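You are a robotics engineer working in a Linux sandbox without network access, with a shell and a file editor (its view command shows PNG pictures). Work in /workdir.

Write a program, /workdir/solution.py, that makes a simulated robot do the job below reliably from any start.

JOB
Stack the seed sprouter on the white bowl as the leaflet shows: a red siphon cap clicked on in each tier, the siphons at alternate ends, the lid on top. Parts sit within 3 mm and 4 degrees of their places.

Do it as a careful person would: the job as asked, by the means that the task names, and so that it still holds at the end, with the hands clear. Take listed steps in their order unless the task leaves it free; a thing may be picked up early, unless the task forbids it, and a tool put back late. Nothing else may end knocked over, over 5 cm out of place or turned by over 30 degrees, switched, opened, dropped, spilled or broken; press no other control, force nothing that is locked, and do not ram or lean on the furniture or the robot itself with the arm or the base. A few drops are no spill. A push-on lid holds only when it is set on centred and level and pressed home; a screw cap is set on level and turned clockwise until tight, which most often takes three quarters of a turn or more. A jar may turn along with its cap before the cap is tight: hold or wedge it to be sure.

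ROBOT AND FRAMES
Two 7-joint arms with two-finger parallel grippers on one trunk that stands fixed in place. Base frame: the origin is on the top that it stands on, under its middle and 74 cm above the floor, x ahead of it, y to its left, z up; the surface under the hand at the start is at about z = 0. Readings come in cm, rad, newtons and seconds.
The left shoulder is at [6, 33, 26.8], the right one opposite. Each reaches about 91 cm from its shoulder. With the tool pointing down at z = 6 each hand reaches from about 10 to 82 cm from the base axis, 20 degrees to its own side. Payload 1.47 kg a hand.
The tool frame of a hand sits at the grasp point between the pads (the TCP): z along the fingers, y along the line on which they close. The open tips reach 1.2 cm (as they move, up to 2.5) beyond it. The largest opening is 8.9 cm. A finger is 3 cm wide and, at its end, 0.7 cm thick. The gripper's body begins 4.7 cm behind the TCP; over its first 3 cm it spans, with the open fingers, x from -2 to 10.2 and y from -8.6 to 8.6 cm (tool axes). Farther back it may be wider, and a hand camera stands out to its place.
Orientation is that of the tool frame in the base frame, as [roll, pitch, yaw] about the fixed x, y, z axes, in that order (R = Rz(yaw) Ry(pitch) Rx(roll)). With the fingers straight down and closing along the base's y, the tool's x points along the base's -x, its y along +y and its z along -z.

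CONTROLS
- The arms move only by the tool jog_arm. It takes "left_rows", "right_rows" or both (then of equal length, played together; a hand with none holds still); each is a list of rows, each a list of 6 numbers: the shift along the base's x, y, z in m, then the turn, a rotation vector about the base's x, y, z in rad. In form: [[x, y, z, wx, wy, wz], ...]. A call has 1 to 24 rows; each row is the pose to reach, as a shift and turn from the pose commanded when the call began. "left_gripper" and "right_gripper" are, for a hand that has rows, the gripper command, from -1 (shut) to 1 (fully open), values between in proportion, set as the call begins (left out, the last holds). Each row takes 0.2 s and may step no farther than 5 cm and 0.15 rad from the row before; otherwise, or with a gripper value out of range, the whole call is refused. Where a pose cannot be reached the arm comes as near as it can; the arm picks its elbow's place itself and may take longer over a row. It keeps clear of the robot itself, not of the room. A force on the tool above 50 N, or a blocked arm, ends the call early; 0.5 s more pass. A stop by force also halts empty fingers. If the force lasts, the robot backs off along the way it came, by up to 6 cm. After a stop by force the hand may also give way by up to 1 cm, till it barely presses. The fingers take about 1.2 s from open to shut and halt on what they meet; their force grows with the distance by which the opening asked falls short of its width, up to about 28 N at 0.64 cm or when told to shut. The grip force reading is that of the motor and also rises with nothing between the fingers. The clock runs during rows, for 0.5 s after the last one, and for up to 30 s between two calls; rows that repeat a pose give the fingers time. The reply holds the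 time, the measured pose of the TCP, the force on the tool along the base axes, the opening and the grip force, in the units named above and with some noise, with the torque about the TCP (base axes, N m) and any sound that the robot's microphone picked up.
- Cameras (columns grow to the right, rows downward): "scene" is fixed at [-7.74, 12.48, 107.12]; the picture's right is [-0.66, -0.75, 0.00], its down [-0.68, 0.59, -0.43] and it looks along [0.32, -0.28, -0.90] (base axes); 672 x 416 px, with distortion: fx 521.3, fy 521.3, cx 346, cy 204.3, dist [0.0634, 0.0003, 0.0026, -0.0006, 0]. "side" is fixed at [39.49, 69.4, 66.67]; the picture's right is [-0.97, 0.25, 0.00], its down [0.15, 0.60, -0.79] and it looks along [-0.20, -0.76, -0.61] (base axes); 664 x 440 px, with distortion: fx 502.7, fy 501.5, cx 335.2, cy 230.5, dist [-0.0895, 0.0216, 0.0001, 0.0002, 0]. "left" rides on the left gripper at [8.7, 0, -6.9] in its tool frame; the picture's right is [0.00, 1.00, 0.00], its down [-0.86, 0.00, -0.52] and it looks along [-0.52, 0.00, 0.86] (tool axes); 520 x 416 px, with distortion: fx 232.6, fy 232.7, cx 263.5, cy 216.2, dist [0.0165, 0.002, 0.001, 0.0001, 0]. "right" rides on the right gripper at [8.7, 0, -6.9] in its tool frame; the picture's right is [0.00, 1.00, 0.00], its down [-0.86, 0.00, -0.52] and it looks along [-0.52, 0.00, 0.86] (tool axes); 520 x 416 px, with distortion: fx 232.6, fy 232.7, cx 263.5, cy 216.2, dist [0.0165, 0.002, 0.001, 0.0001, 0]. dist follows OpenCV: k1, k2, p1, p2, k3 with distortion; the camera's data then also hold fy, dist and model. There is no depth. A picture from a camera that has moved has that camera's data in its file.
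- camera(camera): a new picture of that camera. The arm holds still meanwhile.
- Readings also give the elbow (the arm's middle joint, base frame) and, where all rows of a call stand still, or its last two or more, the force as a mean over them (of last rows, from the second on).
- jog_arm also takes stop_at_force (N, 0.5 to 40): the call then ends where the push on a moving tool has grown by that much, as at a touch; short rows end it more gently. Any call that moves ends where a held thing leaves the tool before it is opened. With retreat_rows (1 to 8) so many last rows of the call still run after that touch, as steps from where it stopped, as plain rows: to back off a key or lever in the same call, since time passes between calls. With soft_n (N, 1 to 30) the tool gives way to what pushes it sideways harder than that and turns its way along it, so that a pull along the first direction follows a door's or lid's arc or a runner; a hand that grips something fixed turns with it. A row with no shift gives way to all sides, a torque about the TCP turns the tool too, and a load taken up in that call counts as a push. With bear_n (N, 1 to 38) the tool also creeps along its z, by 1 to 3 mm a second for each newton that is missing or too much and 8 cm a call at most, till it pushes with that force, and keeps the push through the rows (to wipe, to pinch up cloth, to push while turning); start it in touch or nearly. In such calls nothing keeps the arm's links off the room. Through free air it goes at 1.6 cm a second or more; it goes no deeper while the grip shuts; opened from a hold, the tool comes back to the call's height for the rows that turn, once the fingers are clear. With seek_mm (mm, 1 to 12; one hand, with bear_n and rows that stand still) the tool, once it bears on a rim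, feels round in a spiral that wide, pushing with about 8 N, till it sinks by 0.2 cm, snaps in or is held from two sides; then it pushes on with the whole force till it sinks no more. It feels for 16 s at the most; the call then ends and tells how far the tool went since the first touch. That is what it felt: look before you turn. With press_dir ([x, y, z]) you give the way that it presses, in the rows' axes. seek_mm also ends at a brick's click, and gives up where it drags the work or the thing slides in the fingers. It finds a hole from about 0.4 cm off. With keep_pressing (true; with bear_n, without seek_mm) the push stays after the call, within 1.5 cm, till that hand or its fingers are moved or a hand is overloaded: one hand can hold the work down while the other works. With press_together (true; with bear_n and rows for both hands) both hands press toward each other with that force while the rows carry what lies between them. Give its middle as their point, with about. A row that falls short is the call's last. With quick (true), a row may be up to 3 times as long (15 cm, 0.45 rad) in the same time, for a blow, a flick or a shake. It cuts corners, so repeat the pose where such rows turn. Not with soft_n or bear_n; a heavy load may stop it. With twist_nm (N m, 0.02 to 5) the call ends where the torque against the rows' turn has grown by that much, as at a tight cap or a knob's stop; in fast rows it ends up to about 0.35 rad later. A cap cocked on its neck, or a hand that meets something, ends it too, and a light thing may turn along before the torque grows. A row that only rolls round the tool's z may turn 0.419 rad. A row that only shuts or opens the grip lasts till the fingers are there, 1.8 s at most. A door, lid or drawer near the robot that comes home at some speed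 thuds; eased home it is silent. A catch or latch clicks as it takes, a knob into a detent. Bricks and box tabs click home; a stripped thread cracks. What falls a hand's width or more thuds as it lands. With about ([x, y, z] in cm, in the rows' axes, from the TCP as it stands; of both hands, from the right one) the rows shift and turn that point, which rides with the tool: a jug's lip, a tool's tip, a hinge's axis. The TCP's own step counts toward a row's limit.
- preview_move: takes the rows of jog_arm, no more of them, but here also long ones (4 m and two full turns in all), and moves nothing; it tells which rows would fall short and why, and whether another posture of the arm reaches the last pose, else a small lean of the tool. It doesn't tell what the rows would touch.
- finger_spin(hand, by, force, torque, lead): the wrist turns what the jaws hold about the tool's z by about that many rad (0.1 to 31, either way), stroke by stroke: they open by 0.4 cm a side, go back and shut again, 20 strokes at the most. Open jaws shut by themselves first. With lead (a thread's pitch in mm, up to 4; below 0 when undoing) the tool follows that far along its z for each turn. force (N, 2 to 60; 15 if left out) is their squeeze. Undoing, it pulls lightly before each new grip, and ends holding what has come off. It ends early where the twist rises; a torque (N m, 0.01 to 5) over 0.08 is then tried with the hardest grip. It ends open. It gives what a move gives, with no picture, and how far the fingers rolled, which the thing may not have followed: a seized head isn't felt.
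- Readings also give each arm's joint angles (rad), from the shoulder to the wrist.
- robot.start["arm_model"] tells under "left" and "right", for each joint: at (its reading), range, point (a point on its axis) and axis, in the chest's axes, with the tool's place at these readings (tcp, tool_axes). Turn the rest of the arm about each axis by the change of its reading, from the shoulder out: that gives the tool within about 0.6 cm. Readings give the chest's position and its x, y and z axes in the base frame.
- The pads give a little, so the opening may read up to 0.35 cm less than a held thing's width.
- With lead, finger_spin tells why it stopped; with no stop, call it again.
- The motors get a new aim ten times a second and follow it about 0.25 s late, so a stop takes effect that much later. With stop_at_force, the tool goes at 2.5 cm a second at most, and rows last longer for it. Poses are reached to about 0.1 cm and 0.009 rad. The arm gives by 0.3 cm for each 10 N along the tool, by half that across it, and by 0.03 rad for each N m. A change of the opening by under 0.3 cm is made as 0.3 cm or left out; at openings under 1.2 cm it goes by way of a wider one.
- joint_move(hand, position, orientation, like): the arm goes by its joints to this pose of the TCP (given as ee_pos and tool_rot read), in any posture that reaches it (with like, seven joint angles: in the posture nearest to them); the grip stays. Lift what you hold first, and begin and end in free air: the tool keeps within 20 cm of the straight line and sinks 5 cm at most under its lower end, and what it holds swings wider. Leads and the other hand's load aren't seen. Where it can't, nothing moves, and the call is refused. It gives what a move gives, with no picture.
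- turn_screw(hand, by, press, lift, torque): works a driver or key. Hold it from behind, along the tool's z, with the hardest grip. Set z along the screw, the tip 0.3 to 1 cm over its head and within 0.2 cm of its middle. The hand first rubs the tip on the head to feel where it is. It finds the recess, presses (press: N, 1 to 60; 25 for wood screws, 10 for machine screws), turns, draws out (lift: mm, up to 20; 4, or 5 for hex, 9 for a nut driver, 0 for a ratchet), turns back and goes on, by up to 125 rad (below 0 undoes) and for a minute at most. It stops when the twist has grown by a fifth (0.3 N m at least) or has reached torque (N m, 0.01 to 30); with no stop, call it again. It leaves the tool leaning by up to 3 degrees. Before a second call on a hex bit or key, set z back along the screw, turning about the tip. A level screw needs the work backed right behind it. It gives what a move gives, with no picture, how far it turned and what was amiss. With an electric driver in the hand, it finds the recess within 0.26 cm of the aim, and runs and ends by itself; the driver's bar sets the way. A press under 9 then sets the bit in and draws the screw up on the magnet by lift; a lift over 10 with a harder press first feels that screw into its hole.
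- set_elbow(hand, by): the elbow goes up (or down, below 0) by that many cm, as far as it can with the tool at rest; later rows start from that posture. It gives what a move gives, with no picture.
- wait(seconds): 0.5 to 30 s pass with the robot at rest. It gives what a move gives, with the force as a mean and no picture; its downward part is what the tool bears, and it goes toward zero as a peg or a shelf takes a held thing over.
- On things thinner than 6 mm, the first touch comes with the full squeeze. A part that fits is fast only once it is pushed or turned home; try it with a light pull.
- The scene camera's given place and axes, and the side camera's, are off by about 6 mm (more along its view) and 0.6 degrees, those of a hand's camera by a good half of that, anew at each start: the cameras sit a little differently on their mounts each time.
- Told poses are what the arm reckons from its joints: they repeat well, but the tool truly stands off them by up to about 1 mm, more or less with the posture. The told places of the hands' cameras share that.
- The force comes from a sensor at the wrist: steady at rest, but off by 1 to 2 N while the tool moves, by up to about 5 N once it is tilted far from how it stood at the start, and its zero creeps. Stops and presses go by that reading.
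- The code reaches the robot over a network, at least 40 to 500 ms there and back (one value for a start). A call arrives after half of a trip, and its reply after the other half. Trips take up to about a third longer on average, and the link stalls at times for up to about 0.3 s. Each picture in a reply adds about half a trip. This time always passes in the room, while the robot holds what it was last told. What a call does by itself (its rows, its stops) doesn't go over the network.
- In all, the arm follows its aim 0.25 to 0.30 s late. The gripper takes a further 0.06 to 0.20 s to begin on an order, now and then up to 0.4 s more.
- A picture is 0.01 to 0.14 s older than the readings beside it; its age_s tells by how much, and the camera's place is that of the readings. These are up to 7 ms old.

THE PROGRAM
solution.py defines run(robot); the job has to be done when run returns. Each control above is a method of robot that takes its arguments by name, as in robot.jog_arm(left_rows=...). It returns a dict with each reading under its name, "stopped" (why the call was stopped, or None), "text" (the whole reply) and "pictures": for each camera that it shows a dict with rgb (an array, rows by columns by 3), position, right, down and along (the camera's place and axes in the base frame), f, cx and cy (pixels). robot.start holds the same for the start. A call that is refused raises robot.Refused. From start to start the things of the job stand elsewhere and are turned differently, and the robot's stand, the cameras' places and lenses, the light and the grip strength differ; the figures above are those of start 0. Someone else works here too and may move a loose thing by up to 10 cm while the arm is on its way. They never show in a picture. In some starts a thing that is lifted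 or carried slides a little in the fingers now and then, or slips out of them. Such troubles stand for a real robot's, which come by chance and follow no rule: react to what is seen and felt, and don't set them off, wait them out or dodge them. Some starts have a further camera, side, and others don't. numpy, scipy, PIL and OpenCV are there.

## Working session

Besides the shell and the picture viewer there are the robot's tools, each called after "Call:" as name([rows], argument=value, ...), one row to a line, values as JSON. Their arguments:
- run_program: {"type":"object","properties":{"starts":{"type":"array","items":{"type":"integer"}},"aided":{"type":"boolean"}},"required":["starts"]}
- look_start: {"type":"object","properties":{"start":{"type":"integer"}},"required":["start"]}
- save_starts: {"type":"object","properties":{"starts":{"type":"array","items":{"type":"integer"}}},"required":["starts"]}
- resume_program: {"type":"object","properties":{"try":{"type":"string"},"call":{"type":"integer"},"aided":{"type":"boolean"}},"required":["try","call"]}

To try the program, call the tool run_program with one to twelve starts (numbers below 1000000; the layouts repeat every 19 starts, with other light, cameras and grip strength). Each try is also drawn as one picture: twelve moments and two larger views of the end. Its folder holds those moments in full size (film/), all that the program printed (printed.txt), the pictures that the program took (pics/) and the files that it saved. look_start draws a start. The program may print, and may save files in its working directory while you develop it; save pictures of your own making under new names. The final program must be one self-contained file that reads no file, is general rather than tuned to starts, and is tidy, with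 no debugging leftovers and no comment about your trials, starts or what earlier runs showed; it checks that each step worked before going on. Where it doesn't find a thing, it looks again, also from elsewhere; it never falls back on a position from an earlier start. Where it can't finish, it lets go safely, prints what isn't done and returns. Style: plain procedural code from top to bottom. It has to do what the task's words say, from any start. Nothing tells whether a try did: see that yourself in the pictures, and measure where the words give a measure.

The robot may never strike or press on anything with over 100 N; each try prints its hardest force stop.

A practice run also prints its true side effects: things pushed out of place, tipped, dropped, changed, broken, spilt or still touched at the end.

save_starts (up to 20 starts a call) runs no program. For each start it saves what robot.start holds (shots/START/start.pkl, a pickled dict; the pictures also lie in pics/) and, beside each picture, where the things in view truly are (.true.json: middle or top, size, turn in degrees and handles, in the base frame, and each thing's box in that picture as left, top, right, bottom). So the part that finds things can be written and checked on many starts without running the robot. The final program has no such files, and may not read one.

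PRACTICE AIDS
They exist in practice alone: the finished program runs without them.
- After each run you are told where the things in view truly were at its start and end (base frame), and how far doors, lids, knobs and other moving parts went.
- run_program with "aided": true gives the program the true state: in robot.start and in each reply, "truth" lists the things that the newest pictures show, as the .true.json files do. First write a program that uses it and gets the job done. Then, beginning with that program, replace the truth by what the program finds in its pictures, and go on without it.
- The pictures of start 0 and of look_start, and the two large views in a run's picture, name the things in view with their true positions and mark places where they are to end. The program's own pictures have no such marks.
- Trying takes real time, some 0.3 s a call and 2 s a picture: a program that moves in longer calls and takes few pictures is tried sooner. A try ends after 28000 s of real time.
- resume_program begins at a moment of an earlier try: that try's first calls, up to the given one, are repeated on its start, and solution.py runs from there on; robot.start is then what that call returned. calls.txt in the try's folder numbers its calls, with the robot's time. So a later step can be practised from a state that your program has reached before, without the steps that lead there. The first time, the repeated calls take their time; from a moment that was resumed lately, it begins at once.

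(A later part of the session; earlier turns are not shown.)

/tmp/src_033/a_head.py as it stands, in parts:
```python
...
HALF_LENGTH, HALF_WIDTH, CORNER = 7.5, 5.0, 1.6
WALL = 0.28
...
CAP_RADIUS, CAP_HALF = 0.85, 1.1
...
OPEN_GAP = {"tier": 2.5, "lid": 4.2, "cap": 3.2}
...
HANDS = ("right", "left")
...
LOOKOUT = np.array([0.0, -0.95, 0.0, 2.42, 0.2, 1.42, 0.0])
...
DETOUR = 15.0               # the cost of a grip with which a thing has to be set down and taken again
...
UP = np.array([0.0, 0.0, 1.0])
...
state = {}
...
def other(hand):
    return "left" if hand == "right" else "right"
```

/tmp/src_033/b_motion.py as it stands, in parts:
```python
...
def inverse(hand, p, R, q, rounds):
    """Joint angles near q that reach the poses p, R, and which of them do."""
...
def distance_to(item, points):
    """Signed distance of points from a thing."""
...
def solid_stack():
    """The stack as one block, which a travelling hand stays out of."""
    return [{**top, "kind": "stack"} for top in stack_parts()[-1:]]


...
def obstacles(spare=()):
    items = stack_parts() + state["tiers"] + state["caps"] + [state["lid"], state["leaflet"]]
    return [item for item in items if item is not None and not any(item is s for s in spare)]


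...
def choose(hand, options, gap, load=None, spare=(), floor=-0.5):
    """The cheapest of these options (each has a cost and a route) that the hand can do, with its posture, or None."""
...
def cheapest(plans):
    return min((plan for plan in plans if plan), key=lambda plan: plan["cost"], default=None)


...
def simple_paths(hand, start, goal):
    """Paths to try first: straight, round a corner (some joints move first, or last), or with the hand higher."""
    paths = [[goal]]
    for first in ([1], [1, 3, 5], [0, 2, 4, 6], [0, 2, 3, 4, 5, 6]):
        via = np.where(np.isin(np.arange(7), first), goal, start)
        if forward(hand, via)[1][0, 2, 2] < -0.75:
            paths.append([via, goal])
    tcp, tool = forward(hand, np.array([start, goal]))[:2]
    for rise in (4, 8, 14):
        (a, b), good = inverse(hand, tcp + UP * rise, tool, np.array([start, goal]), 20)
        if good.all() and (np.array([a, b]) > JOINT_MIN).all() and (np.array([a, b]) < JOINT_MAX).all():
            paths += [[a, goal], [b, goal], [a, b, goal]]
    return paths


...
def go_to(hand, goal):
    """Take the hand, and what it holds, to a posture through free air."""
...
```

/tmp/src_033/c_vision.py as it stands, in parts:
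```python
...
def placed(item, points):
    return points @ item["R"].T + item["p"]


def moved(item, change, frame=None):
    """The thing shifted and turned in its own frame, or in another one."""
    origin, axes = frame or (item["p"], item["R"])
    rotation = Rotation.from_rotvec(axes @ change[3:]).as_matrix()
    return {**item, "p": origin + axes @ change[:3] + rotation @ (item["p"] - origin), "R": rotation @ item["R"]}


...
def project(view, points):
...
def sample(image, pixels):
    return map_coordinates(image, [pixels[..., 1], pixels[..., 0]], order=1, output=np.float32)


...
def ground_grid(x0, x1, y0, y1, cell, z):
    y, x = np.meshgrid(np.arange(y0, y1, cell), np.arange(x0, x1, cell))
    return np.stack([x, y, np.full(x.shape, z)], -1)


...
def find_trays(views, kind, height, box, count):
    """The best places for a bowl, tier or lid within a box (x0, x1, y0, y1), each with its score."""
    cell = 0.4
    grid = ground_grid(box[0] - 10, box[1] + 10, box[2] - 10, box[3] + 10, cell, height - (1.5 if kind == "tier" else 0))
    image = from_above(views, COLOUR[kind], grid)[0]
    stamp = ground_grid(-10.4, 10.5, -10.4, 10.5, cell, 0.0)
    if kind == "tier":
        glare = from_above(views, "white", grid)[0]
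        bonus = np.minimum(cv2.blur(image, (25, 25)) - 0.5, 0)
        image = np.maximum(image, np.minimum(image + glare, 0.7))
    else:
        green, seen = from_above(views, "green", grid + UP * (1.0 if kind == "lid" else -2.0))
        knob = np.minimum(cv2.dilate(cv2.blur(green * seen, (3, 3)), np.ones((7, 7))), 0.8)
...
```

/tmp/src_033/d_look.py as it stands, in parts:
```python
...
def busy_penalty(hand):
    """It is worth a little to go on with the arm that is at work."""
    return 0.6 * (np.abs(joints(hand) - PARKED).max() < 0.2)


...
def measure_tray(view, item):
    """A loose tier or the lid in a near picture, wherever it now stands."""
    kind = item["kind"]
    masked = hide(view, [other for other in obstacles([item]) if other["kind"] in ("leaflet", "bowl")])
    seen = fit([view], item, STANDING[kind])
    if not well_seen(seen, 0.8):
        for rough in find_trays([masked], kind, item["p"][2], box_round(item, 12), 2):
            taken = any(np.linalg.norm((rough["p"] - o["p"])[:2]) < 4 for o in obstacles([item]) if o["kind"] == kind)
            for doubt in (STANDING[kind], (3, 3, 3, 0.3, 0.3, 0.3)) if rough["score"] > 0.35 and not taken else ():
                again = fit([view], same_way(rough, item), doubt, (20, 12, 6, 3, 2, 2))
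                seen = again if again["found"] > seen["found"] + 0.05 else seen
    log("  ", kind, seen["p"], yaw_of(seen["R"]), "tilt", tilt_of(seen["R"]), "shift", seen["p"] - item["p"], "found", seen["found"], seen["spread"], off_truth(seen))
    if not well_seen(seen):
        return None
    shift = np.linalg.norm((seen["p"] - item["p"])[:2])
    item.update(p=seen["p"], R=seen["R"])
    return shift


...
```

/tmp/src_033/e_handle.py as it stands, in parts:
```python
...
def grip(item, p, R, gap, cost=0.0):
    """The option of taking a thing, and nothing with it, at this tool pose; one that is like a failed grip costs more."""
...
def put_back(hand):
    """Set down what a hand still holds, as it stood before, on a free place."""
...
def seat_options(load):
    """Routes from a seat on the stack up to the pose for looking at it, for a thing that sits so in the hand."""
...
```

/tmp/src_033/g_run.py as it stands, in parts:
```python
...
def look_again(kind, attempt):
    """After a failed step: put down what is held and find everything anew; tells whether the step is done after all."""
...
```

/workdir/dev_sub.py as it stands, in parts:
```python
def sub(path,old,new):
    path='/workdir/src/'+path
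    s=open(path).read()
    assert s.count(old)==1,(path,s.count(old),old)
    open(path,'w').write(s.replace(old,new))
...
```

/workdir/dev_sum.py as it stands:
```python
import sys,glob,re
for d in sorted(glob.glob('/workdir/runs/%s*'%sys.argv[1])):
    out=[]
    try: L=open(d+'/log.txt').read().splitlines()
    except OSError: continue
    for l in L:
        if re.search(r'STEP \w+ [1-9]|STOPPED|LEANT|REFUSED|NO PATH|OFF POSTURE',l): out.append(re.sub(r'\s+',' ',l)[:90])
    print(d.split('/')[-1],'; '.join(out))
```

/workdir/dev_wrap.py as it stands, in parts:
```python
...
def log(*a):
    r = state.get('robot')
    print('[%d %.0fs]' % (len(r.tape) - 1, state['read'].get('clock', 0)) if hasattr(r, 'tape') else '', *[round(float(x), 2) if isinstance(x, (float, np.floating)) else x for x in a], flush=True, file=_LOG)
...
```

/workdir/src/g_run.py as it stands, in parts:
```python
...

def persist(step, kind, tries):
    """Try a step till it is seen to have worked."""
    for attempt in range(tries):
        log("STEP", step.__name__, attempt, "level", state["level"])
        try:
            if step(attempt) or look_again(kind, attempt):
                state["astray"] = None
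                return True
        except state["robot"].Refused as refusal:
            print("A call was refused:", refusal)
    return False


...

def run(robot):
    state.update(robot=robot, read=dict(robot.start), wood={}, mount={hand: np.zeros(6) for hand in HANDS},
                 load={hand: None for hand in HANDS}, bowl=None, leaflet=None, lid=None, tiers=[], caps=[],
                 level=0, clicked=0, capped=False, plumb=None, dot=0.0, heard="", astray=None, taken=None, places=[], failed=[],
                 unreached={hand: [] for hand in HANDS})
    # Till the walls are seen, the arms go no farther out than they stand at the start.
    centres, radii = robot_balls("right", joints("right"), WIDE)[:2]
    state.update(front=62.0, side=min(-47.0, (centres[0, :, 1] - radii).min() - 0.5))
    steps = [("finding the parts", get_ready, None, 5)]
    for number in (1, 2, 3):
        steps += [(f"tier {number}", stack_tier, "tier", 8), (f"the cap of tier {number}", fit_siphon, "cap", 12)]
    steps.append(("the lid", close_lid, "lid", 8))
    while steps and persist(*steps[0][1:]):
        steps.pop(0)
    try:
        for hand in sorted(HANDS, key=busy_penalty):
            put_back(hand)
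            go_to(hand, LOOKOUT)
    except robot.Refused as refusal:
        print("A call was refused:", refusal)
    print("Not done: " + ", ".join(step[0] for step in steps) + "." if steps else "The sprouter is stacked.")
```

Call:
run_program(starts=[190,191,192,193,194,195,196,197,198,199,200,201])

```text
start 190: the program ran to its end; ended at 806 s after 556 calls; force stops 0; side effects: none; picture: runs/034_start190/film.png
truly, at the start (base frame, cm): drip bowl middle [23.4, -9.1, 2.4], turned -172.0 degrees; sprouting tier middle [25.7, 9.5, 2.9], turned -138.0 degrees; sprouting tier middle [34.6, 24.0, 2.9], turned -13.0 degrees; sprouting tier middle [29.9, -27.8, 2.9], turned 0.0 degrees; sprouter lid middle [36.8, -45.2, 2.4], turned -164.0 degrees; siphon cap middle [17.7, -28.4, 2.0], turned -90.0 degrees; siphon cap middle [19.0, -32.3, 1.8], turned 22.0 degrees; siphon cap middle [16.7, -36.2, 1.8], turned 101.0 degrees; sprouter leaflet middle [51.9, -10.1, 13.3], turned -93.0 degrees; siphon board middle [26.9, -34.4, 0.5], turned -90.0 degrees; tray board middle [27.7, 14.5, 0.5], turned -102.0 degrees
truly, at the end (base frame, cm): drip bowl middle [23.4, -9.1, 2.4], turned -172.0 degrees; sprouting tier middle [23.5, -9.1, 9.6], turned 8.0 degrees; sprouting tier middle [23.4, -9.1, 13.0], turned -172.0 degrees; sprouting tier middle [23.4, -9.1, 6.2], turned -172.0 degrees; sprouter lid middle [23.5, -9.2, 15.9], turned -173.0 degrees; siphon cap middle [18.7, -9.8, 6.1], turned -40.0 degrees; siphon cap middle [28.2, -8.4, 9.5], turned 44.0 degrees; siphon cap middle [18.7, -9.8, 12.9], turned -105.0 degrees; siphon board middle [26.9, -34.4, 0.5], turned -90.0 degrees; sprouter leaflet middle [51.9, -10.1, 13.3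], turned -93.0 degrees; tray board middle [27.7, 14.5, 0.5], turned -102.0 degrees
The sprouter is stacked.
cpu 27.6

start 191: the program ran to its end; ended at 731 s after 559 calls; force stops 0; side effects: none; picture: runs/034_start191/film.png
truly, at the start (base frame, cm): drip bowl middle [32.2, 5.1, 2.4], turned -122.0 degrees; sprouting tier middle [34.6, 23.4, 2.9], turned -3.0 degrees; sprouting tier middle [35.3, 36.6, 2.9], turned -3.0 degrees; sprouting tier middle [34.9, -12.8, 2.9], turned 0.0 degrees; sprouter lid middle [40.2, -32.7, 2.3], turned 108.0 degrees; siphon cap middle [22.9, -10.2, 1.8], turned -130.0 degrees; siphon cap middle [22.7, -19.4, 2.0], turned -90.0 degrees; siphon cap middle [26.9, -23.8, 1.8], turned -1.0 degrees; sprouter leaflet middle [57.8, 2.4, 13.3], turned -88.0 degrees; siphon board middle [31.9, -19.4, 0.5], turned -90.0 degrees; tray board middle [35.0, 30.0, 0.5], turned -93.0 degrees
truly, at the end (base frame, cm): drip bowl middle [32.3, 5.1, 2.4], turned -122.0 degrees; sprouting tier middle [32.3, 5.1, 9.6], turned 58.0 degrees; sprouting tier middle [32.3, 5.1, 13.0], turned -121.0 degrees; sprouting tier middle [32.3, 5.1, 6.2], turned -122.0 degrees; sprouter lid middle [32.3, 5.0, 15.9], turned -121.0 degrees; siphon cap middle [29.7, 1.1, 6.1], turned -117.0 degrees; siphon cap middle [34.8, 9.2, 9.5], turned -132.0 degrees; siphon cap middle [29.8, 1.0, 12.9], turned -115.0 degrees; tray board middle [35.0, 30.0, 0.5], turned -93.0 degrees; siphon board middle [31.9, -19.4, 0.5], turned -90.0 degrees
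The sprouter is stacked.
cpu 23.6

start 192: the program ran to its end; ended at 1068 s after 678 calls; force stops 0; side effects: none; picture: runs/034_start192/film.png
truly, at the start (base frame, cm): drip bowl middle [40.4, -4.9, 2.4], turned 72.0 degrees; sprouting tier middle [36.6, 13.7, 2.9], turned 0.0 degrees; sprouting tier middle [32.2, 28.8, 2.9], turned 46.0 degrees; sprouting tier middle [39.9, -22.8, 2.9], turned 0.0 degrees; sprouter lid middle [43.1, -39.7, 2.4], turned 108.0 degrees; siphon cap middle [29.3, -24.1, 1.8], turned 12.0 degrees; siphon cap middle [28.1, -32.3, 1.8], turned -153.0 degrees; siphon cap middle [22.8, -35.8, 1.1], turned -156.0 degrees; sprouter leaflet middle [62.0, -8.0, 13.3], turned -88.0 degrees; siphon board middle [36.9, -29.4, 0.5], turned -90.0 degrees; tray board middle [36.6, 20.3, 0.5], turned -90.0 degrees
truly, at the end (base frame, cm): drip bowl middle [40.4, -4.9, 2.4], turned 72.0 degrees; sprouting tier middle [40.5, -4.8, 9.6], turned -107.0 degrees; sprouting tier middle [40.4, -4.8, 13.0], turned 73.0 degrees; sprouting tier middle [40.4, -4.8, 6.2], turned 73.0 degrees; sprouter lid middle [40.4, -4.9, 15.9], turned 73.0 degrees; siphon cap middle [41.9, -0.2, 6.1], turned 120.0 degrees; siphon cap middle [39.1, -9.4, 9.5], turned -138.0 degrees; siphon cap middle [41.8, -0.2, 12.9], turned -21.0 degrees; siphon board middle [36.9, -29.4, 0.5], turned -90.0 degrees; tray board middle [36.6, 20.3, 0.5], turned -90.0 degrees
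The sprouter is stacked.
cpu 41.9

start 193: the program ran to its end; ended at 647 s after 466 calls; force stops 0; side effects: none; picture: runs/034_start193/film.png
truly, at the start (base frame, cm): drip bowl middle [38.8, -7.0, 2.4], turned -170.0 degrees; sprouting tier middle [34.8, 10.2, 2.9], turned -8.0 degrees; sprouting tier middle [36.9, 30.9, 2.9], turned -105.0 degrees; sprouting tier middle [39.9, -22.8, 2.9], turned 0.0 degrees; sprouter lid middle [43.2, -41.3, 2.4], turned -57.0 degrees; siphon cap middle [29.0, -20.4, 1.8], turned 62.0 degrees; siphon cap middle [27.7, -29.4, 2.0], turned -90.0 degrees; siphon cap middle [20.6, -35.3, 0.9], turned 68.0 degrees; sprouter leaflet middle [62.8, -2.1, 13.3], turned -90.0 degrees; siphon board middle [36.9, -29.4, 0.5], turned -90.0 degrees; tray board middle [37.8, 19.9, 0.5], turned -93.0 degrees
truly, at the end (base frame, cm): drip bowl middle [38.8, -7.0, 2.4], turned -170.0 degrees; sprouting tier middle [38.9, -7.1, 9.6], turned 10.0 degrees; sprouting tier middle [38.9, -7.1, 13.0], turned -170.0 degrees; sprouting tier middle [38.8, -7.1, 6.2], turned -170.0 degrees; sprouter lid middle [38.9, -7.1, 15.9], turned 10.0 degrees; siphon cap middle [34.1, -7.9, 6.1], turned -144.0 degrees; siphon cap middle [43.6, -6.3, 9.5], turned -160.0 degrees; siphon cap middle [34.1, -8.0, 12.9], turned -148.0 degrees; siphon board middle [36.9, -29.4, 0.5], turned -90.0 degrees; tray board middle [37.8, 19.9, 0.5], turned -93.0 degrees
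The sprouter is stacked.
cpu 21.8

start 194: the program ran to its end; ended at 712 s after 530 calls; force stops 0; side effects: none; picture: runs/034_start194/film.png
truly, at the start (base frame, cm): drip bowl middle [33.4, 5.2, 2.4], turned 113.0 degrees; sprouting tier middle [37.0, 22.6, 2.9], turned -2.0 degrees; sprouting tier middle [41.7, 40.7, 2.9], turned 73.0 degrees; sprouting tier middle [39.9, -12.8, 2.9], turned 0.0 degrees; sprouter lid middle [42.6, -28.3, 2.4], turned -82.0 degrees; siphon cap middle [27.6, -9.3, 1.8], turned -87.0 degrees; siphon cap middle [29.5, -17.8, 1.8], turned -26.0 degrees; siphon cap middle [23.1, -21.6, 1.1], turned -171.0 degrees; siphon board middle [36.9, -19.4, 0.5], turned -90.0 degrees; sprouter leaflet middle [62.5, 13.1, 13.3], turned -92.0 degrees; tray board middle [37.3, 29.2, 0.5], turned -92.0 degrees
truly, at the end (base frame, cm): drip bowl middle [33.4, 5.2, 2.4], turned 113.0 degrees; sprouting tier middle [33.5, 5.2, 9.6], turned -67.0 degrees; sprouting tier middle [33.5, 5.2, 13.0], turned 112.0 degrees; sprouting tier middle [33.5, 5.1, 6.2], turned 113.0 degrees; sprouter lid middle [33.5, 5.2, 15.9], turned -68.0 degrees; siphon cap middle [31.6, 9.5, 6.1], turned 143.0 degrees; siphon cap middle [35.3, 0.8, 9.5], turned 116.0 degrees; siphon cap middle [31.7, 9.7, 12.9], turned 98.0 degrees; tray board middle [37.3, 29.2, 0.5], turned -92.0 degrees; siphon board middle [36.9, -19.4, 0.5], turned -90.0 degrees; sprouter leaflet middle [62.5, 13.1, 13.3], turned -92.0 degrees
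The sprouter is stacked.
cpu 24.3

start 195: the program ran to its end; ended at 721 s after 481 calls; force stops 0; side effects: none; picture: runs/034_start195/film.png
truly, at the start (base frame, cm): drip bowl middle [36.8, 4.9, 2.4], turned -73.0 degrees; sprouting tier middle [33.8, 25.0, 2.9], turned 169.0 degrees; sprouting tier middle [44.7, 39.6, 2.9], turned 170.0 degrees; sprouting tier middle [39.9, -12.8, 2.9], turned 0.0 degrees; sprouter lid middle [42.4, -30.6, 2.4], turned 69.0 degrees; siphon cap middle [27.7, -13.4, 2.0], turned -90.0 degrees; siphon cap middle [30.8, -20.3, 1.8], turned 79.0 degrees; siphon cap middle [22.1, -29.7, 0.8], turned 57.0 degrees; siphon board middle [36.9, -19.4, 0.5], turned -90.0 degrees; sprouter leaflet middle [63.2, 1.0, 13.3], turned -91.0 degrees; tray board middle [39.1, 30.6, 0.5], turned -100.0 degrees
truly, at the end (base frame, cm): drip bowl middle [36.8, 4.9, 2.4], turned -73.0 degrees; sprouting tier middle [36.8, 5.0, 9.6], turned 107.0 degrees; sprouting tier middle [36.9, 5.0, 13.0], turned -74.0 degrees; sprouting tier middle [36.8, 5.0, 6.2], turned -73.0 degrees; sprouter lid middle [36.9, 5.0, 15.9], turned 107.0 degrees; siphon cap middle [38.2, 0.4, 6.1], turned -17.0 degrees; siphon cap middle [35.4, 9.6, 9.5], turned -76.0 degrees; siphon cap middle [38.2, 0.4, 12.9], turned 87.0 degrees; tray board middle [39.1, 30.6, 0.5], turned -100.0 degrees; siphon board middle [36.9, -19.4, 0.5], turned -90.0 degrees
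The sprouter is stacked.
cpu 17.8

start 196: the program ran to its end; ended at 792 s after 469 calls; force stops 0; side effects: none; picture: runs/034_start196/film.png
truly, at the start (base frame, cm): drip bowl middle [33.2, -3.4, 2.4], turned -72.0 degrees; sprouting tier middle [32.0, 18.6, 2.9], turned 10.0 degrees; sprouting tier middle [33.2, 30.3, 2.9], turned 10.0 degrees; sprouting tier middle [39.0, -22.3, 2.9], turned 6.0 degrees; sprouter lid middle [38.7, -42.0, 2.3], turned -16.0 degrees; siphon cap middle [28.9, -23.3, 1.8], turned 41.0 degrees; siphon cap middle [28.0, -29.0, 1.8], turned 22.0 degrees; siphon cap middle [19.5, -39.4, 0.9], turned -34.0 degrees; sprouter leaflet middle [62.2, -0.7, 13.3], turned -93.0 degrees; siphon board middle [36.6, -29.2, 0.5], turned -84.0 degrees; tray board middle [34.4, 23.8, 0.5], turned -80.0 degrees
truly, at the end (base frame, cm): drip bowl middle [33.2, -3.4, 2.4], turned -72.0 degrees; sprouting tier middle [33.2, -3.4, 9.6], turned 106.0 degrees; sprouting tier middle [33.3, -3.4, 13.0], turned -73.0 degrees; sprouting tier middle [33.2, -3.3, 6.2], turned -73.0 degrees; sprouter lid middle [33.2, -3.4, 15.9], turned 106.0 degrees; siphon cap middle [34.6, -7.9, 6.1], turned -18.0 degrees; siphon cap middle [31.9, 1.2, 9.5], turned -26.0 degrees; siphon cap middle [34.6, -8.0, 12.9], turned -21.0 degrees; siphon board middle [36.6, -29.2, 0.5], turned -84.0 degrees; tray board middle [34.4, 23.8, 0.5], turned -80.0 degrees
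The sprouter is stacked.
cpu 18.8

start 197: the program ran to its end; ended at 724 s after 509 calls; force stops 0; side effects: none; picture: runs/034_start197/film.png
truly, at the start (base frame, cm): drip bowl middle [34.5, -4.8, 2.4], turned -89.0 degrees; sprouting tier middle [38.2, 12.5, 2.9], turned 25.0 degrees; sprouting tier middle [32.4, 31.3, 2.9], turned 33.0 degrees; sprouting tier middle [39.9, -22.3, 2.9], turned 2.0 degrees; sprouter lid middle [40.7, -44.1, 2.1], turned -36.0 degrees; siphon cap middle [29.0, -17.4, 1.7], turned 67.0 degrees; siphon cap middle [27.9, -29.3, 2.0], turned -88.0 degrees; siphon cap middle [21.7, -36.1, 0.9], turned 56.0 degrees; siphon board middle [37.1, -29.0, 0.5], turned -88.0 degrees; sprouter leaflet middle [62.7, 0.7, 13.3], turned -90.0 degrees; tray board middle [34.9, 20.0, 0.5], turned -86.0 degrees
truly, at the end (base frame, cm): drip bowl middle [34.5, -4.8, 2.4], turned -88.0 degrees; sprouting tier middle [34.5, -4.8, 9.6], turned 91.0 degrees; sprouting tier middle [34.4, -4.8, 13.0], turned -89.0 degrees; sprouting tier middle [34.5, -4.9, 6.2], turned -89.0 degrees; sprouter lid middle [34.4, -4.8, 15.9], turned 91.0 degrees; siphon board middle [37.1, -29.0, 0.5], turned -88.0 degrees; tray board middle [34.9, 20.0, 0.5], turned -86.0 degrees
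truly, parts that move: brown carton left bottom flap turns from 90 (shut) to 0 (open) degrees: 0 at the start, 0 to 0 on the way, 0 at the end; brown carton front bottom flap turns from 90 (shut) to 0 (open) degrees: 0 at the start, 0 to 0 on the way, 0 at the end; brown carton back bottom flap turns from 90 (shut) to 0 (open) degrees: 0 at the start, 0 to 0 on the way, 0 at the end
The sprouter is stacked.
cpu 21.1

start 198: the program ran to its end; ended at 886 s after 555 calls; force stops 0; side effects: none; picture: runs/034_start198/film.png
truly, at the start (base frame, cm): drip bowl middle [26.4, 11.2, 2.4], turned -37.0 degrees; sprouting tier middle [26.9, 28.0, 2.9], turned 0.0 degrees; sprouting tier middle [30.4, 46.3, 2.9], turned -162.0 degrees; sprouting tier middle [30.0, -7.1, 2.9], turned 0.0 degrees; sprouter lid middle [29.6, -23.4, 2.4], turned -55.0 degrees; siphon cap middle [19.3, -1.8, 1.8], turned 57.0 degrees; siphon cap middle [17.8, -13.7, 2.0], turned -90.0 degrees; siphon cap middle [10.7, -23.7, 0.9], turned 44.0 degrees; sprouter leaflet middle [51.0, 11.7, 13.3], turned -92.0 degrees; tray board middle [26.9, 34.6, 0.5], turned -90.0 degrees; siphon board middle [27.0, -13.7, 0.5], turned -90.0 degrees
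truly, at the end (base frame, cm): drip bowl middle [26.4, 11.2, 2.4], turned -37.0 degrees; sprouting tier middle [26.4, 11.1, 9.6], turned 144.0 degrees; sprouting tier middle [26.4, 11.1, 13.0], turned -36.0 degrees; sprouting tier middle [26.4, 11.2, 6.2], turned -36.0 degrees; sprouter lid middle [26.3, 11.1, 15.9], turned -37.0 degrees; siphon cap middle [30.3, 8.4, 6.1], turned 52.0 degrees; siphon cap middle [22.5, 14.0, 9.5], turned -132.0 degrees; siphon cap middle [30.2, 8.2, 12.9], turned -37.0 degrees; tray board middle [26.9, 34.6, 0.5], turned -90.0 degrees; sprouter leaflet middle [51.0, 11.7, 13.3], turned -92.0 degrees; siphon board middle [27.0, -13.7, 0.5], turned -90.0 degrees
The sprouter is stacked.
cpu 21.2

start 199: the program ran to its end; ended at 673 s after 505 calls; force stops 0; side effects: none; picture: runs/034_start199/film.png
truly, at the start (base frame, cm): drip bowl middle [33.0, -4.8, 2.4], turned -54.0 degrees; sprouting tier middle [36.6, 12.5, 2.9], turned -2.0 degrees; sprouting tier middle [45.4, 27.3, 2.9], turned 72.0 degrees; sprouting tier middle [39.9, -22.8, 2.9], turned 0.0 degrees; sprouter lid middle [37.8, -40.4, 2.4], turned -156.0 degrees; siphon cap middle [29.7, -20.1, 1.8], turned -38.0 degrees; siphon cap middle [30.0, -28.4, 1.8], turned 63.0 degrees; siphon cap middle [19.0, -36.2, 0.9], turned -165.0 degrees; siphon board middle [36.9, -29.4, 0.5], turned -90.0 degrees; sprouter leaflet middle [61.3, -8.2, 13.3], turned -88.0 degrees; tray board middle [36.8, 19.1, 0.5], turned -92.0 degrees
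truly, at the end (base frame, cm): drip bowl middle [33.0, -4.8, 2.4], turned -54.0 degrees; sprouting tier middle [33.1, -4.7, 9.6], turned 126.0 degrees; sprouting tier middle [33.2, -4.7, 13.0], turned -54.0 degrees; sprouting tier middle [33.1, -4.8, 6.2], turned -54.0 degrees; sprouter lid middle [33.1, -4.7, 15.9], turned -54.0 degrees; siphon cap middle [35.9, -8.7, 6.1], turned 43.0 degrees; siphon cap middle [30.3, -0.9, 9.5], turned -69.0 degrees; siphon cap middle [36.1, -8.6, 12.9], turned -40.0 degrees; siphon board middle [36.9, -29.4, 0.5], turned -90.0 degrees; tray board middle [36.8, 19.1, 0.5], turned -92.0 degrees
The sprouter is stacked.
cpu 22.1

start 200: the program ran to its end; ended at 817 s after 602 calls; force stops 0; side effects: none; picture: runs/034_start200/film.png
truly, at the start (base frame, cm): drip bowl middle [23.8, 5.0, 2.4], turned 103.0 degrees; sprouting tier middle [28.6, 21.7, 2.9], turned 4.0 degrees; sprouting tier middle [27.6, 34.8, 2.9], turned 4.0 degrees; sprouting tier middle [30.0, -12.6, 2.9], turned -2.0 degrees; sprouter lid middle [32.1, -32.4, 2.3], turned 163.0 degrees; siphon cap middle [17.7, -12.8, 2.0], turned -92.0 degrees; siphon cap middle [18.1, -20.7, 1.8], turned -111.0 degrees; siphon cap middle [10.4, -23.3, 0.9], turned -70.0 degrees; sprouter leaflet middle [51.4, 7.0, 13.3], turned -87.0 degrees; siphon board middle [26.7, -19.1, 0.5], turned -92.0 degrees; tray board middle [28.1, 28.3, 0.5], turned -86.0 degrees
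truly, at the end (base frame, cm): drip bowl middle [23.8, 5.0, 2.4], turned 103.0 degrees; sprouting tier middle [23.8, 5.2, 9.6], turned -77.0 degrees; sprouting tier middle [23.7, 5.2, 13.0], turned 103.0 degrees; sprouting tier middle [23.8, 5.1, 6.2], turned 103.0 degrees; sprouter lid middle [23.7, 5.2, 15.9], turned -77.0 degrees; siphon cap middle [22.7, 9.8, 6.1], turned -167.0 degrees; siphon cap middle [24.8, 0.5, 9.5], turned -140.0 degrees; siphon cap middle [22.6, 9.9, 12.9], turned -128.0 degrees; tray board middle [28.1, 28.3, 0.5], turned -86.0 degrees; siphon board middle [26.7, -19.1, 0.5], turned -92.0 degrees; sprouter leaflet middle [51.4, 7.0, 13.3], turned -87.0 degrees
The sprouter is stacked.
cpu 28.0

start 201: the program ran to its end; ended at 1200 s after 670 calls; force stops 0; side effects: none; picture: runs/034_start201/film.png
truly, at the start (base frame, cm): drip bowl middle [25.6, 9.7, 2.4], turned -99.0 degrees; sprouting tier middle [27.2, 27.0, 2.9], turned -5.0 degrees; sprouting tier middle [27.7, 44.7, 2.9], turned -77.0 degrees; sprouting tier middle [31.1, -7.7, 2.9], turned -1.0 degrees; sprouter lid middle [32.0, -24.8, 2.4], turned 12.0 degrees; siphon cap middle [21.0, -6.4, 1.8], turned 60.0 degrees; siphon cap middle [18.8, -14.1, 2.0], turned -91.0 degrees; siphon cap middle [10.9, -21.4, 0.9], turned -134.0 degrees; sprouter leaflet middle [49.7, 21.4, 13.3], turned -90.0 degrees; siphon board middle [28.0, -14.3, 0.5], turned -91.0 degrees; tray board middle [27.8, 33.5, 0.5], turned -95.0 degrees
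truly, at the end (base frame, cm): drip bowl middle [25.6, 9.7, 2.4], turned -98.0 degrees; sprouting tier middle [25.7, 9.5, 9.6], turned 81.0 degrees; sprouting tier middle [25.7, 9.5, 13.0], turned -99.0 degrees; sprouting tier middle [25.6, 9.6, 6.2], turned -99.0 degrees; sprouter lid middle [25.7, 9.6, 15.9], turned 81.0 degrees; siphon cap middle [24.9, 4.9, 6.1], turned -37.0 degrees; siphon cap middle [26.4, 14.3, 9.5], turned -101.0 degrees; siphon cap middle [24.9, 4.8, 12.9], turned -74.0 degrees; sprouter leaflet middle [49.7, 21.4, 13.3], turned -90.0 degrees; tray board middle [27.8, 33.5, 0.5], turned -95.0 degrees; siphon board middle [28.0, -14.3, 0.5], turned -91.0 degrees
The sprouter is stacked.
cpu 27.3
```

```bash
cd /workdir; python dev_sum.py 034 | cut -c1-600; grep -E "UNSETTLED|LEANT" runs/034*/log.txt | head; python dev_capdrops.py 034; grep -c "HEARD.*snap" runs/034*/log.txt; grep -l -i "carton" -r runs/*/ shots/ --include=*.txt --include=*.json | head -20
```

```text
034_start190 [338 490s] REFUSED right [-0.72 -0.5 0.02 2.66 0.21 1.48 0.18] [-0.95 -0.45 0.05 2.93 0.28; [499 725s] STOPPED joint_move stopped (right hand): the held thing left the tool; the comm; [514 747s] STEP close_lid 1 level 3
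034_start191 [95 131s] STEP stack_tier 1 level 0
034_start192 [132 201s] STEP fit_siphon 1 level 1; [449 695s] STEP fit_siphon 1 level 3; [487 755s] STEP fit_siphon 2 level 3
034_start193 [461 638s] OFF POSTURE right [ 1.03 0.03 -0.02 2.04 -0.48 1.37 2.23] [ 0.71 0.04 0.31 2.04
034_start194 
034_start195 
034_start196 
034_start197 [287 407s] STOPPED jog_arm stopped in row 5 (left hand): the held thing left the tool; the; [301 427s] STEP stack_tier 1 level 2; [409 588s] STEP fit_siphon 1 level 3
034_start198 
034_start199 [196 269s] OFF POSTURE left [ 0.94 -0.02 0.09 2.26 0. 0.9 0.09] [ 0.52 -0.02 0.51 2.25 0.0; [227 306s] REFUSED right [-0.01 -0.7 0. 1.7 0.01 2. -0.01] [ 0.56 -0.16 -0.08 2.64 -0.35 1
034_start200 
034_start201 [353 633s] STEP fit_siphon 1 level 2
   upside down after set down 034_start192 521
{'starts': 12, 'plans': 85, 'updown': 1, 'lay': 0}
runs/034_start190/log.txt:3
runs/034_start191/log.txt:3
runs/034_start192/log.txt:3
runs/034_start193/log.txt:3
runs/034_start194/log.txt:3
runs/034_start195/log.txt:3
runs/034_start196/log.txt:3
runs/034_start197/log.txt:3
runs/034_start198/log.txt:3
runs/034_start199/log.txt:3
runs/034_start200/log.txt:3
runs/034_start201/log.txt:3
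```

View /workdir/runs/034_start197/film.png

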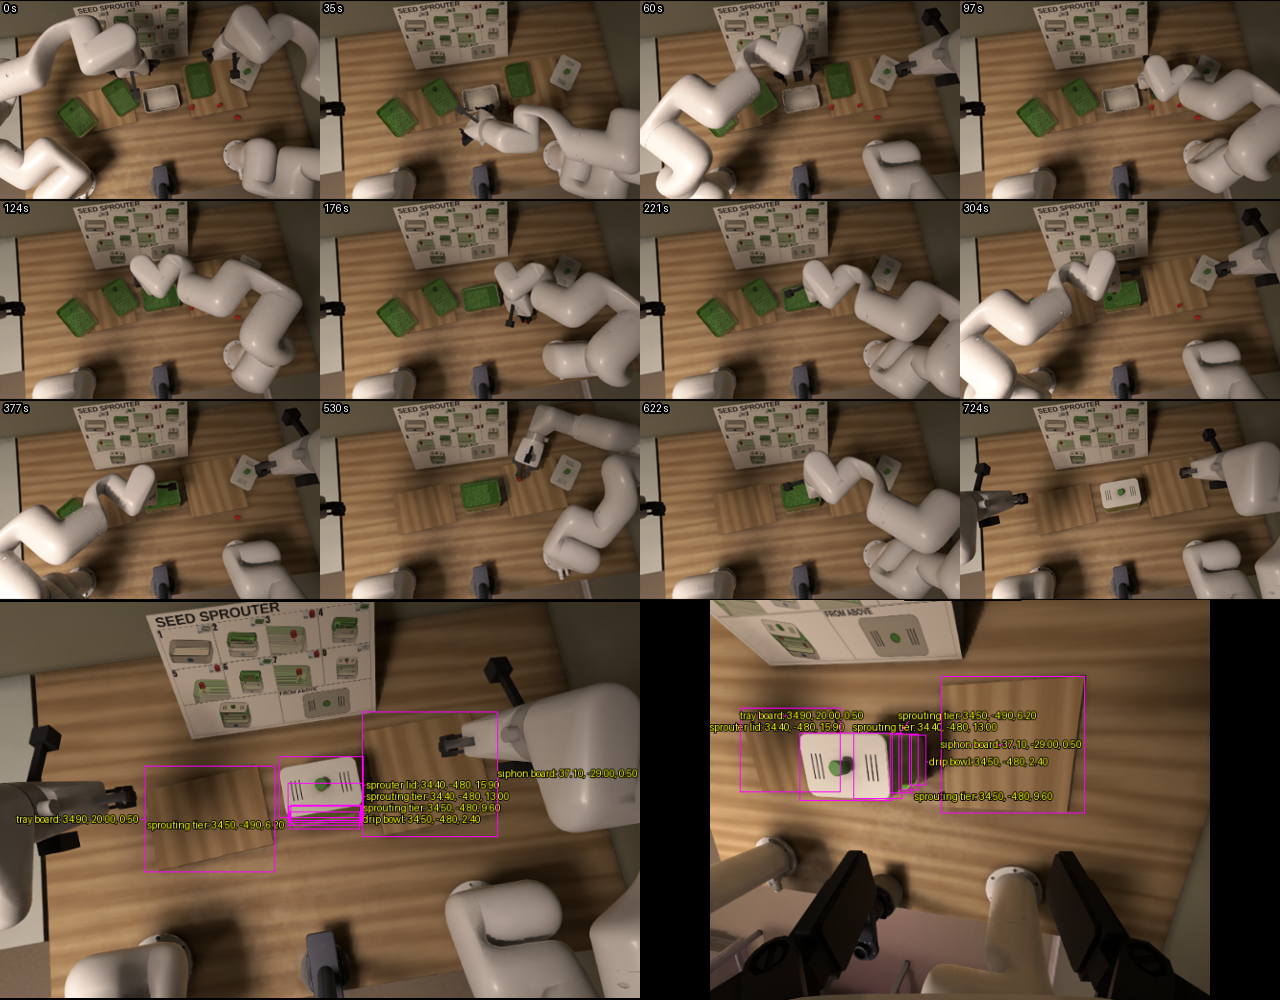

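```bash
cd /workdir; cp -r src /tmp/src_034; cat build.py; python build.py final; awk 'length>120 {print FILENAME": "FNR": "length": "$0}' src/*.py | grep -v 'log(' ; python -m pyflakes solution.py 2>&1 | head
```

```text
import sys,glob,re
mode=sys.argv[1]
parts=[open(f).read().rstrip('\n') for f in sorted(glob.glob('/workdir/src/[a-z]_*.py'))]
text='\n\n\n'.join(parts)+'\n'
if mode=='dev':
    for f in sys.argv[2:]: text+='\n\n'+open(f).read()
    text+=open('/workdir/dev_wrap.py').read()
else:
    text=''.join(l for l in text.splitlines(True) if not l.lstrip().startswith('log('))
compile(text,'solution.py','exec')
open('/workdir/solution.py','w').write(text)
print(mode,len(text.splitlines()),'lines')
final 1966 lines
src/a_head.py: 31: 123: STANDING = {"bowl": (3, 3, 0.05, 1e-3, 1e-3, 0.2), "tier": (3, 3, 0.5, 0.01, 0.01, 0.2), "lid": (3, 3, 0.7, 0.1, 0.1, 0.2)}
src/b_motion.py: 418: 124:         if missing < 0 and all((distance_to(block, centres) - radii)[0, links == 7].min() > 0.7 for block in solid_stack()):
src/c_vision.py: 244: 148:     return {**moved(item, change[:6] * doubt, frame), "found": (left < 1).sum() / max(sum(e[3] for e in edges), 8 if item["kind"] == "cap" else 20),
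src/c_vision.py: 245: 125:             "error": np.minimum(np.r_[left, np.abs(change)], 2).mean(), "spread": np.linalg.norm(spread[:3]), "edges": edges}
src/c_vision.py: 255: 122:         score += (sample(share, inner) - sample(share, outer)) * sample(view["free"], inner) * sample(view["free"], outer)
src/c_vision.py: 285: 121:     grid = ground_grid(box[0] - 10, box[1] + 10, box[2] - 10, box[3] + 10, cell, height - (1.5 if kind == "tier" else 0))
src/c_vision.py: 388: 122:     pixels = project(view, placed(cap, UP * end * CAP_HALF + a[..., None] * across + b[..., None] * np.cross(UP, across)))
src/d_look.py: 241: 122:                 cost = (40 - nearest) / 12 + 2.5 * (1.6 - room) + (0 if views else slant / 30) + 8 * max(0.72 - facing, 0)
src/e_handle.py: 15: 122:     """The option of taking a thing, and nothing with it, at this tool pose; one that is like a failed grip costs more."""
src/e_handle.py: 42: 129:         touched, twist = -np.sign(load["p"][1]) * normal * ([HALF_LENGTH, HALF_WIDTH][k] - WALL / 2), np.cross(normal, [0, 1, 0])
src/e_handle.py: 229: 127:         spots = [(min(abs(swing) / 10, 6), UP * 0.35, yaw + swing) for yaw in (90, -90) for swing in (0, 15, -15, 45, -45, 90)]
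src/e_handle.py: 250: 126:         option["cost"] += busy_penalty(hand) + min([DETOUR] + [cost for (owner, _), cost in zip(onward, costs) if owner == k])
src/f_caps.py: 45: 128:                             options.append({**grip(cap, cap["p"] - R @ middle, R, OPEN_GAP["cap"], cost + extra), "then": then})
src/f_caps.py: 65: 131:                     options.append({**grip(cap, p, R, 3.7, cost + (aside != 0) * (1 + abs(aside) + 3 * (1 - firm))), "then": lean})
src/f_caps.py: 77: 121:     """On which of these spots to set a cap down at this lean: near to where it is, and if it lies, handy to stand up."""
src/f_caps.py: 229: 129:     plan = cheapest(choose(hand, [{**option, "cost": option["cost"] + busy_penalty(hand)} for option in seat_options(tips)], 0.0)
src/g_run.py: 54: 128:                  level=0, clicked=0, capped=False, plumb=None, dot=0.0, heard="", astray=None, taken=None, places=[], failed=[],
python3.13: No module named pyflakes
```

```bash
cd /workdir; cat > /tmp/t.py <<'E'
from dev_sub import *
sub('a_head.py','''STANDING = {"bowl": (3, 3, 0.05, 1e-3, 1e-3, 0.2), "tier": (3, 3, 0.5, 0.01, 0.01, 0.2), "lid": (3, 3, 0.7, 0.1, 0.1, 0.2)}''',
'''STANDING = {"bowl": (3, 3, 0.05, 1e-3, 1e-3, 0.2), "tier": (3, 3, 0.5, 0.01, 0.01, 0.2),
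            "lid": (3, 3, 0.7, 0.1, 0.1, 0.2)}''')
sub('b_motion.py','''        if missing < 0 and all((distance_to(block, centres) - radii)[0, links == 7].min() > 0.7 for block in solid_stack()):
''','''        rooms = [(distance_to(block, centres) - radii)[0, links == 7].min() for block in solid_stack()]
        if missing < 0 and all(room > 0.7 for room in rooms):
''')
sub('c_vision.py','''    return {**moved(item, change[:6] * doubt, frame), "found": (left < 1).sum() / max(sum(e[3] for e in edges), 8 if item["kind"] == "cap" else 20),
            "error": np.minimum(np.r_[left, np.abs(change)], 2).mean(), "spread": np.linalg.norm(spread[:3]), "edges": edges}
''','''    sought = max(sum(e[3] for e in edges), 8 if item["kind"] == "cap" else 20)
    return {**moved(item, change[:6] * doubt, frame), "found": (left < 1).sum() / sought, "edges": edges,
            "error": np.minimum(np.r_[left, np.abs(change)], 2).mean(), "spread": np.linalg.norm(spread[:3])}
''')
sub('c_vision.py','''        score += (sample(share, inner) - sample(share, outer)) * sample(view["free"], inner) * sample(view["free"], outer)
''','''        seen = sample(view["free"], inner) * sample(view["free"], outer)
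        score += (sample(share, inner) - sample(share, outer)) * seen
''')
sub('c_vision.py','''    cell = 0.4
    grid = ground_grid(box[0] - 10, box[1] + 10, box[2] - 10, box[3] + 10, cell, height - (1.5 if kind == "tier" else 0))
''','''    cell, level = 0.4, height - (1.5 if kind == "tier" else 0)
    grid = ground_grid(box[0] - 10, box[1] + 10, box[2] - 10, box[3] + 10, cell, level)
''')
sub('c_vision.py','''    pixels = project(view, placed(cap, UP * end * CAP_HALF + a[..., None] * across + b[..., None] * np.cross(UP, across)))
''','''    patch = UP * end * CAP_HALF + a[..., None] * across + b[..., None] * np.cross(UP, across)
    pixels = project(view, placed(cap, patch))
''')
sub('d_look.py','''                cost = (40 - nearest) / 12 + 2.5 * (1.6 - room) + (0 if views else slant / 30) + 8 * max(0.72 - facing, 0)
''','''                cost = (40 - nearest) / 12 + 2.5 * (1.6 - room) + 8 * max(0.72 - facing, 0)
                cost += 0 if views else slant / 30
''')
sub('e_handle.py','''    """The option of taking a thing, and nothing with it, at this tool pose; one that is like a failed grip costs more."""''',
'''    """The option of taking a thing, and nothing with it, at this tool pose; one like a failed grip costs more."""''')
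sub('e_handle.py','''        touched, twist = -np.sign(load["p"][1]) * normal * ([HALF_LENGTH, HALF_WIDTH][k] - WALL / 2), np.cross(normal, [0, 1, 0])
''','''        touched = -np.sign(load["p"][1]) * normal * ([HALF_LENGTH, HALF_WIDTH][k] - WALL / 2)
        twist = np.cross(normal, [0, 1, 0])
''')
sub('e_handle.py','''        spots = [(min(abs(swing) / 10, 6), UP * 0.35, yaw + swing) for yaw in (90, -90) for swing in (0, 15, -15, 45, -45, 90)]
''','''        spots = [(min(abs(swing) / 10, 6), UP * 0.35, yaw + swing)
                 for yaw in (90, -90) for swing in (0, 15, -15, 45, -45, 90)]
''')
sub('e_handle.py','''        option["cost"] += busy_penalty(hand) + min([DETOUR] + [cost for (owner, _), cost in zip(onward, costs) if owner == k])
''','''        seating = [cost for (owner, _), cost in zip(onward, costs) if owner == k]
        option["cost"] += busy_penalty(hand) + min([DETOUR] + seating)
''')
sub('f_caps.py','''                            options.append({**grip(cap, cap["p"] - R @ middle, R, OPEN_GAP["cap"], cost + extra), "then": then})
''','''                            option = grip(cap, cap["p"] - R @ middle, R, OPEN_GAP["cap"], cost + extra)
                            options.append({**option, "then": then})
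''')
sub('f_caps.py','''                    options.append({**grip(cap, p, R, 3.7, cost + (aside != 0) * (1 + abs(aside) + 3 * (1 - firm))), "then": lean})
''','''                    extra = 1 + abs(aside) + 3 * (1 - firm) if aside else 0.0
                    options.append({**grip(cap, p, R, 3.7, cost + extra), "then": lean})
''')
sub('f_caps.py','''    """On which of these spots to set a cap down at this lean: near to where it is, and if it lies, handy to stand up."""''',
'''    """On which of these spots to set a cap down at this lean: near by and, if it lies, handy to stand up."""''')
sub('f_caps.py','''    plan = cheapest(choose(hand, [{**option, "cost": option["cost"] + busy_penalty(hand)} for option in seat_options(tips)], 0.0)
                    for hand in HANDS)
''','''    options = seat_options(tips)
    plan = cheapest(choose(hand, [{**option, "cost": option["cost"] + busy_penalty(hand)} for option in options], 0.0)
                    for hand in HANDS)
''')
sub('g_run.py','''def persist(step, kind, tries):
    """Try a step till it is seen to have worked."""
    for attempt in range(tries):
        log("STEP", step.__name__, attempt, "level", state["level"])
        try:
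            if step(attempt) or look_again(kind, attempt):
                state["astray"] = None
                return True
        except state["robot"].Refused as refusal:
            print("A call was refused:", refusal)
    return False
''','''def succeeds(action, *arguments):
    """An action has also failed where the robot refuses a call, or where a picture holds too little to compute with."""
    try:
        return action(*arguments)
    except (state["robot"].Refused, ValueError) as trouble:
        print("An action was broken off:", trouble)
        return False


def persist(step, kind, tries):
    """Try a step till it is seen to have worked."""
    for attempt in range(tries):
        log("STEP", step.__name__, attempt, "level", state["level"])
        if succeeds(step, attempt) or succeeds(look_again, kind, attempt):
            state["astray"] = None
            return True
    return False
''')
sub('g_run.py','''def run(robot):
    state.update(robot=robot, read=dict(robot.start), wood={}, mount={hand: np.zeros(6) for hand in HANDS},
                 load={hand: None for hand in HANDS}, bowl=None, leaflet=None, lid=None, tiers=[], caps=[],
                 level=0, clicked=0, capped=False, plumb=None, dot=0.0, heard="", astray=None, taken=None, places=[], failed=[],
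                 unreached={hand: [] for hand in HANDS})
''','''def withdraw(hand):
    """Set down what the hand may still hold and take it clear of the work."""
    put_back(hand)
    return go_to(hand, LOOKOUT)


def run(robot):
    state.update(
        robot=robot, read=dict(robot.start), heard="", load={hand: None for hand in HANDS}, taken=None,
        # the cameras: the wood's colour in each, and how each sits off its told place
        wood={}, mount={hand: np.zeros(6) for hand in HANDS},
        # the things; astray is one that lies unseated on the stack, places are where tiers and lid have stood
        bowl=None, leaflet=None, lid=None, tiers=[], caps=[], astray=None, places=[],
        # the stack: tiers on it, caps clicked home, a cap on the top spigot, its axis, the side of its blue dot
        level=0, clicked=0, capped=False, plumb=None, dot=0.0,
        # grips and postures that did not work
        failed=[], unreached={hand: [] for hand in HANDS})
''')
sub('g_run.py','''    try:
        for hand in sorted(HANDS, key=busy_penalty):
            put_back(hand)
            go_to(hand, LOOKOUT)
    except robot.Refused as refusal:
        print("A call was refused:", refusal)
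''','''    for hand in sorted(HANDS, key=busy_penalty):
        succeeds(withdraw, hand)
''')
E
PYTHONPATH=.:$PYTHONPATH python /tmp/t.py; python build.py final; awk 'length>120 {print FNR": "length": "$0}' solution.py
cat > /tmp/u.py <<'E'
import ast,re,builtins
src=open('/workdir/solution.py').read(); T=ast.parse(src)
loads={n.id for n in ast.walk(T) if isinstance(n,ast.Name) and isinstance(n.ctx,ast.Load)}
glob=set()
for n in T.body:
    if isinstance(n,ast.FunctionDef): glob.add(n.name)
    elif isinstance(n,ast.Assign): glob|={m.id for t in n.targets for m in ast.walk(t) if isinstance(m,ast.Name)}
    elif isinstance(n,(ast.Import,ast.ImportFrom)): glob|={a.asname or a.name for a in n.names}
print('unused globals',glob-loads)
for f in T.body:
    if isinstance(f,ast.FunctionDef):
        st={n.id for n in ast.walk(f) if isinstance(n,ast.Name) and isinstance(n.ctx,ast.Store)}|{a.arg for n in ast.walk(f) if isinstance(n,ast.arguments) for a in n.args+([n.vararg] if n.vararg else [])+([n.kwarg] if n.kwarg else [])}|{n.name for n in ast.walk(f) if isinstance(n,(ast.FunctionDef,ast.ExceptHandler)) and n is not f and n.name}
        ld={n.id for n in ast.walk(f) if isinstance(n,ast.Name) and isinstance(n.ctx,ast.Load)}
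        if st-ld-{'_'}: print(f.name,'unused',st-ld-{'_'})
        if ld-st-glob-set(dir(builtins)): print(f.name,'undefined',ld-st-glob-set(dir(builtins)))
        if st&glob: print(f.name,'shadows',st&glob)
E
python /tmp/u.py; cat dev_wrap.py
```

```text
final 1992 lines
unused globals {'run'}
simple_paths shadows {'rise'}
measure_tray shadows {'other'}

# ---- development harness (not part of the final program)
import pickle as _pickle, time as _time, traceback as _tb
np.set_printoptions(precision=2, suppress=True, linewidth=220, legacy="1.25")
_LOG = open('log.txt', 'w')
class _Rec:
    def __init__(self, robot):
        self._r = robot; self.start = robot.start; self.Refused = robot.Refused; self.tape = []; self.truth = robot.start.get('truth')
        self._keep('start', {}, robot.start)
    def _keep(self, name, kw, reply):
        r = {k: v for k, v in reply.items() if k != 'pictures'}
        r['pictures'] = {c: {k: (v if k != 'rgb' else int(v.astype(np.int64).sum())) for k, v in p.items()} for c, p in (reply.get('pictures') or {}).items()}
        self.tape.append((name, kw, r))
    def __getattr__(self, name):
        f = getattr(self._r, name)
        def g(**kw):
            try: reply = f(**kw)
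            except self.Refused as e:
                self.tape.append((name, kw, str(e))); raise
            self._keep(name, kw, reply)
            if name == 'camera': self.truth = reply.get('truth')
            if reply.get('stopped') and 'stop_at_force' not in kw: log('   STOPPED', name, reply['stopped'])
            for l in reply.get('text', '').split('\n'):
                if 'leant' in l: log('   LEANT', l); print('LEANT', len(self.tape) - 1, l)
            if 'heard' in reply.get('text', ''): log('   HEARD', [l for l in reply['text'].split('\n') if 'heard' in l], reply.get('heard'))
            return reply
        return g
def log(*a):
    r = state.get('robot')
    print('[%d %.0fs]' % (len(r.tape) - 1, state['read'].get('clock', 0)) if hasattr(r, 'tape') else '', *[round(float(x), 2) if isinstance(x, (float, np.floating)) else x for x in a], flush=True, file=_LOG)
def off_truth(item):
    t = getattr(state['robot'], 'truth', None)
    if not t: return ''
    name, dz = {'bowl': ('drip bowl', 2.4), 'tier': ('sprouting tier', 2), 'lid': ('sprouter lid', -0.55), 'cap': ('siphon cap', 0)}[item['kind']]
    mid = item['p'] - item['R'][:, 2] * dz
    c = [x for x in t if x['name'] == name]
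    if not c: return ''
    x = min(c, key=lambda x: np.linalg.norm(mid - x['centre']))
    return 'ERR %s yaw %.0f tilt %s' % (mid - x['centre'], wrap(yaw_of(item['R']) - x['yaw']) if item['kind'] != 'cap' else 0, x['tilt'])
_run = run
def run(robot):
    rec = _Rec(robot); t0 = _time.process_time()
    try:
        import signal as _sg
        def _late(*a): raise TimeoutError('dev watchdog')
        _sg.signal(_sg.SIGPROF, _late); _sg.setitimer(_sg.ITIMER_PROF, 400)
    except Exception as e: print('no watchdog', e)
    try: _run(rec)
    except Exception: print(_tb.format_exc())
    finally:
        print('cpu', round(_time.process_time() - t0, 1))
        if getattr(robot, 'replaying', 0) is not True: _pickle.dump(rec.tape, open('tape.pkl', 'wb'))
```

```bash
cd /workdir; cat > /tmp/t.py <<'E'
from dev_sub import *
sub('b_motion.py','''    for rise in (4, 8, 14):
        (a, b), good = inverse(hand, tcp + UP * rise, tool''','''    for higher in (4, 8, 14):
        (a, b), good = inverse(hand, tcp + UP * higher, tool''')
sub('d_look.py','''[other for other in obstacles([item]) if other["kind"] in ("leaflet", "bowl")]''','''[o for o in obstacles([item]) if o["kind"] in ("leaflet", "bowl")]''')
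E
PYTHONPATH=.:$PYTHONPATH python /tmp/t.py; python build.py final; python /tmp/u.py; python build.py dev
```

```text
final 1992 lines
unused globals {'run'}
dev 2077 lines
```

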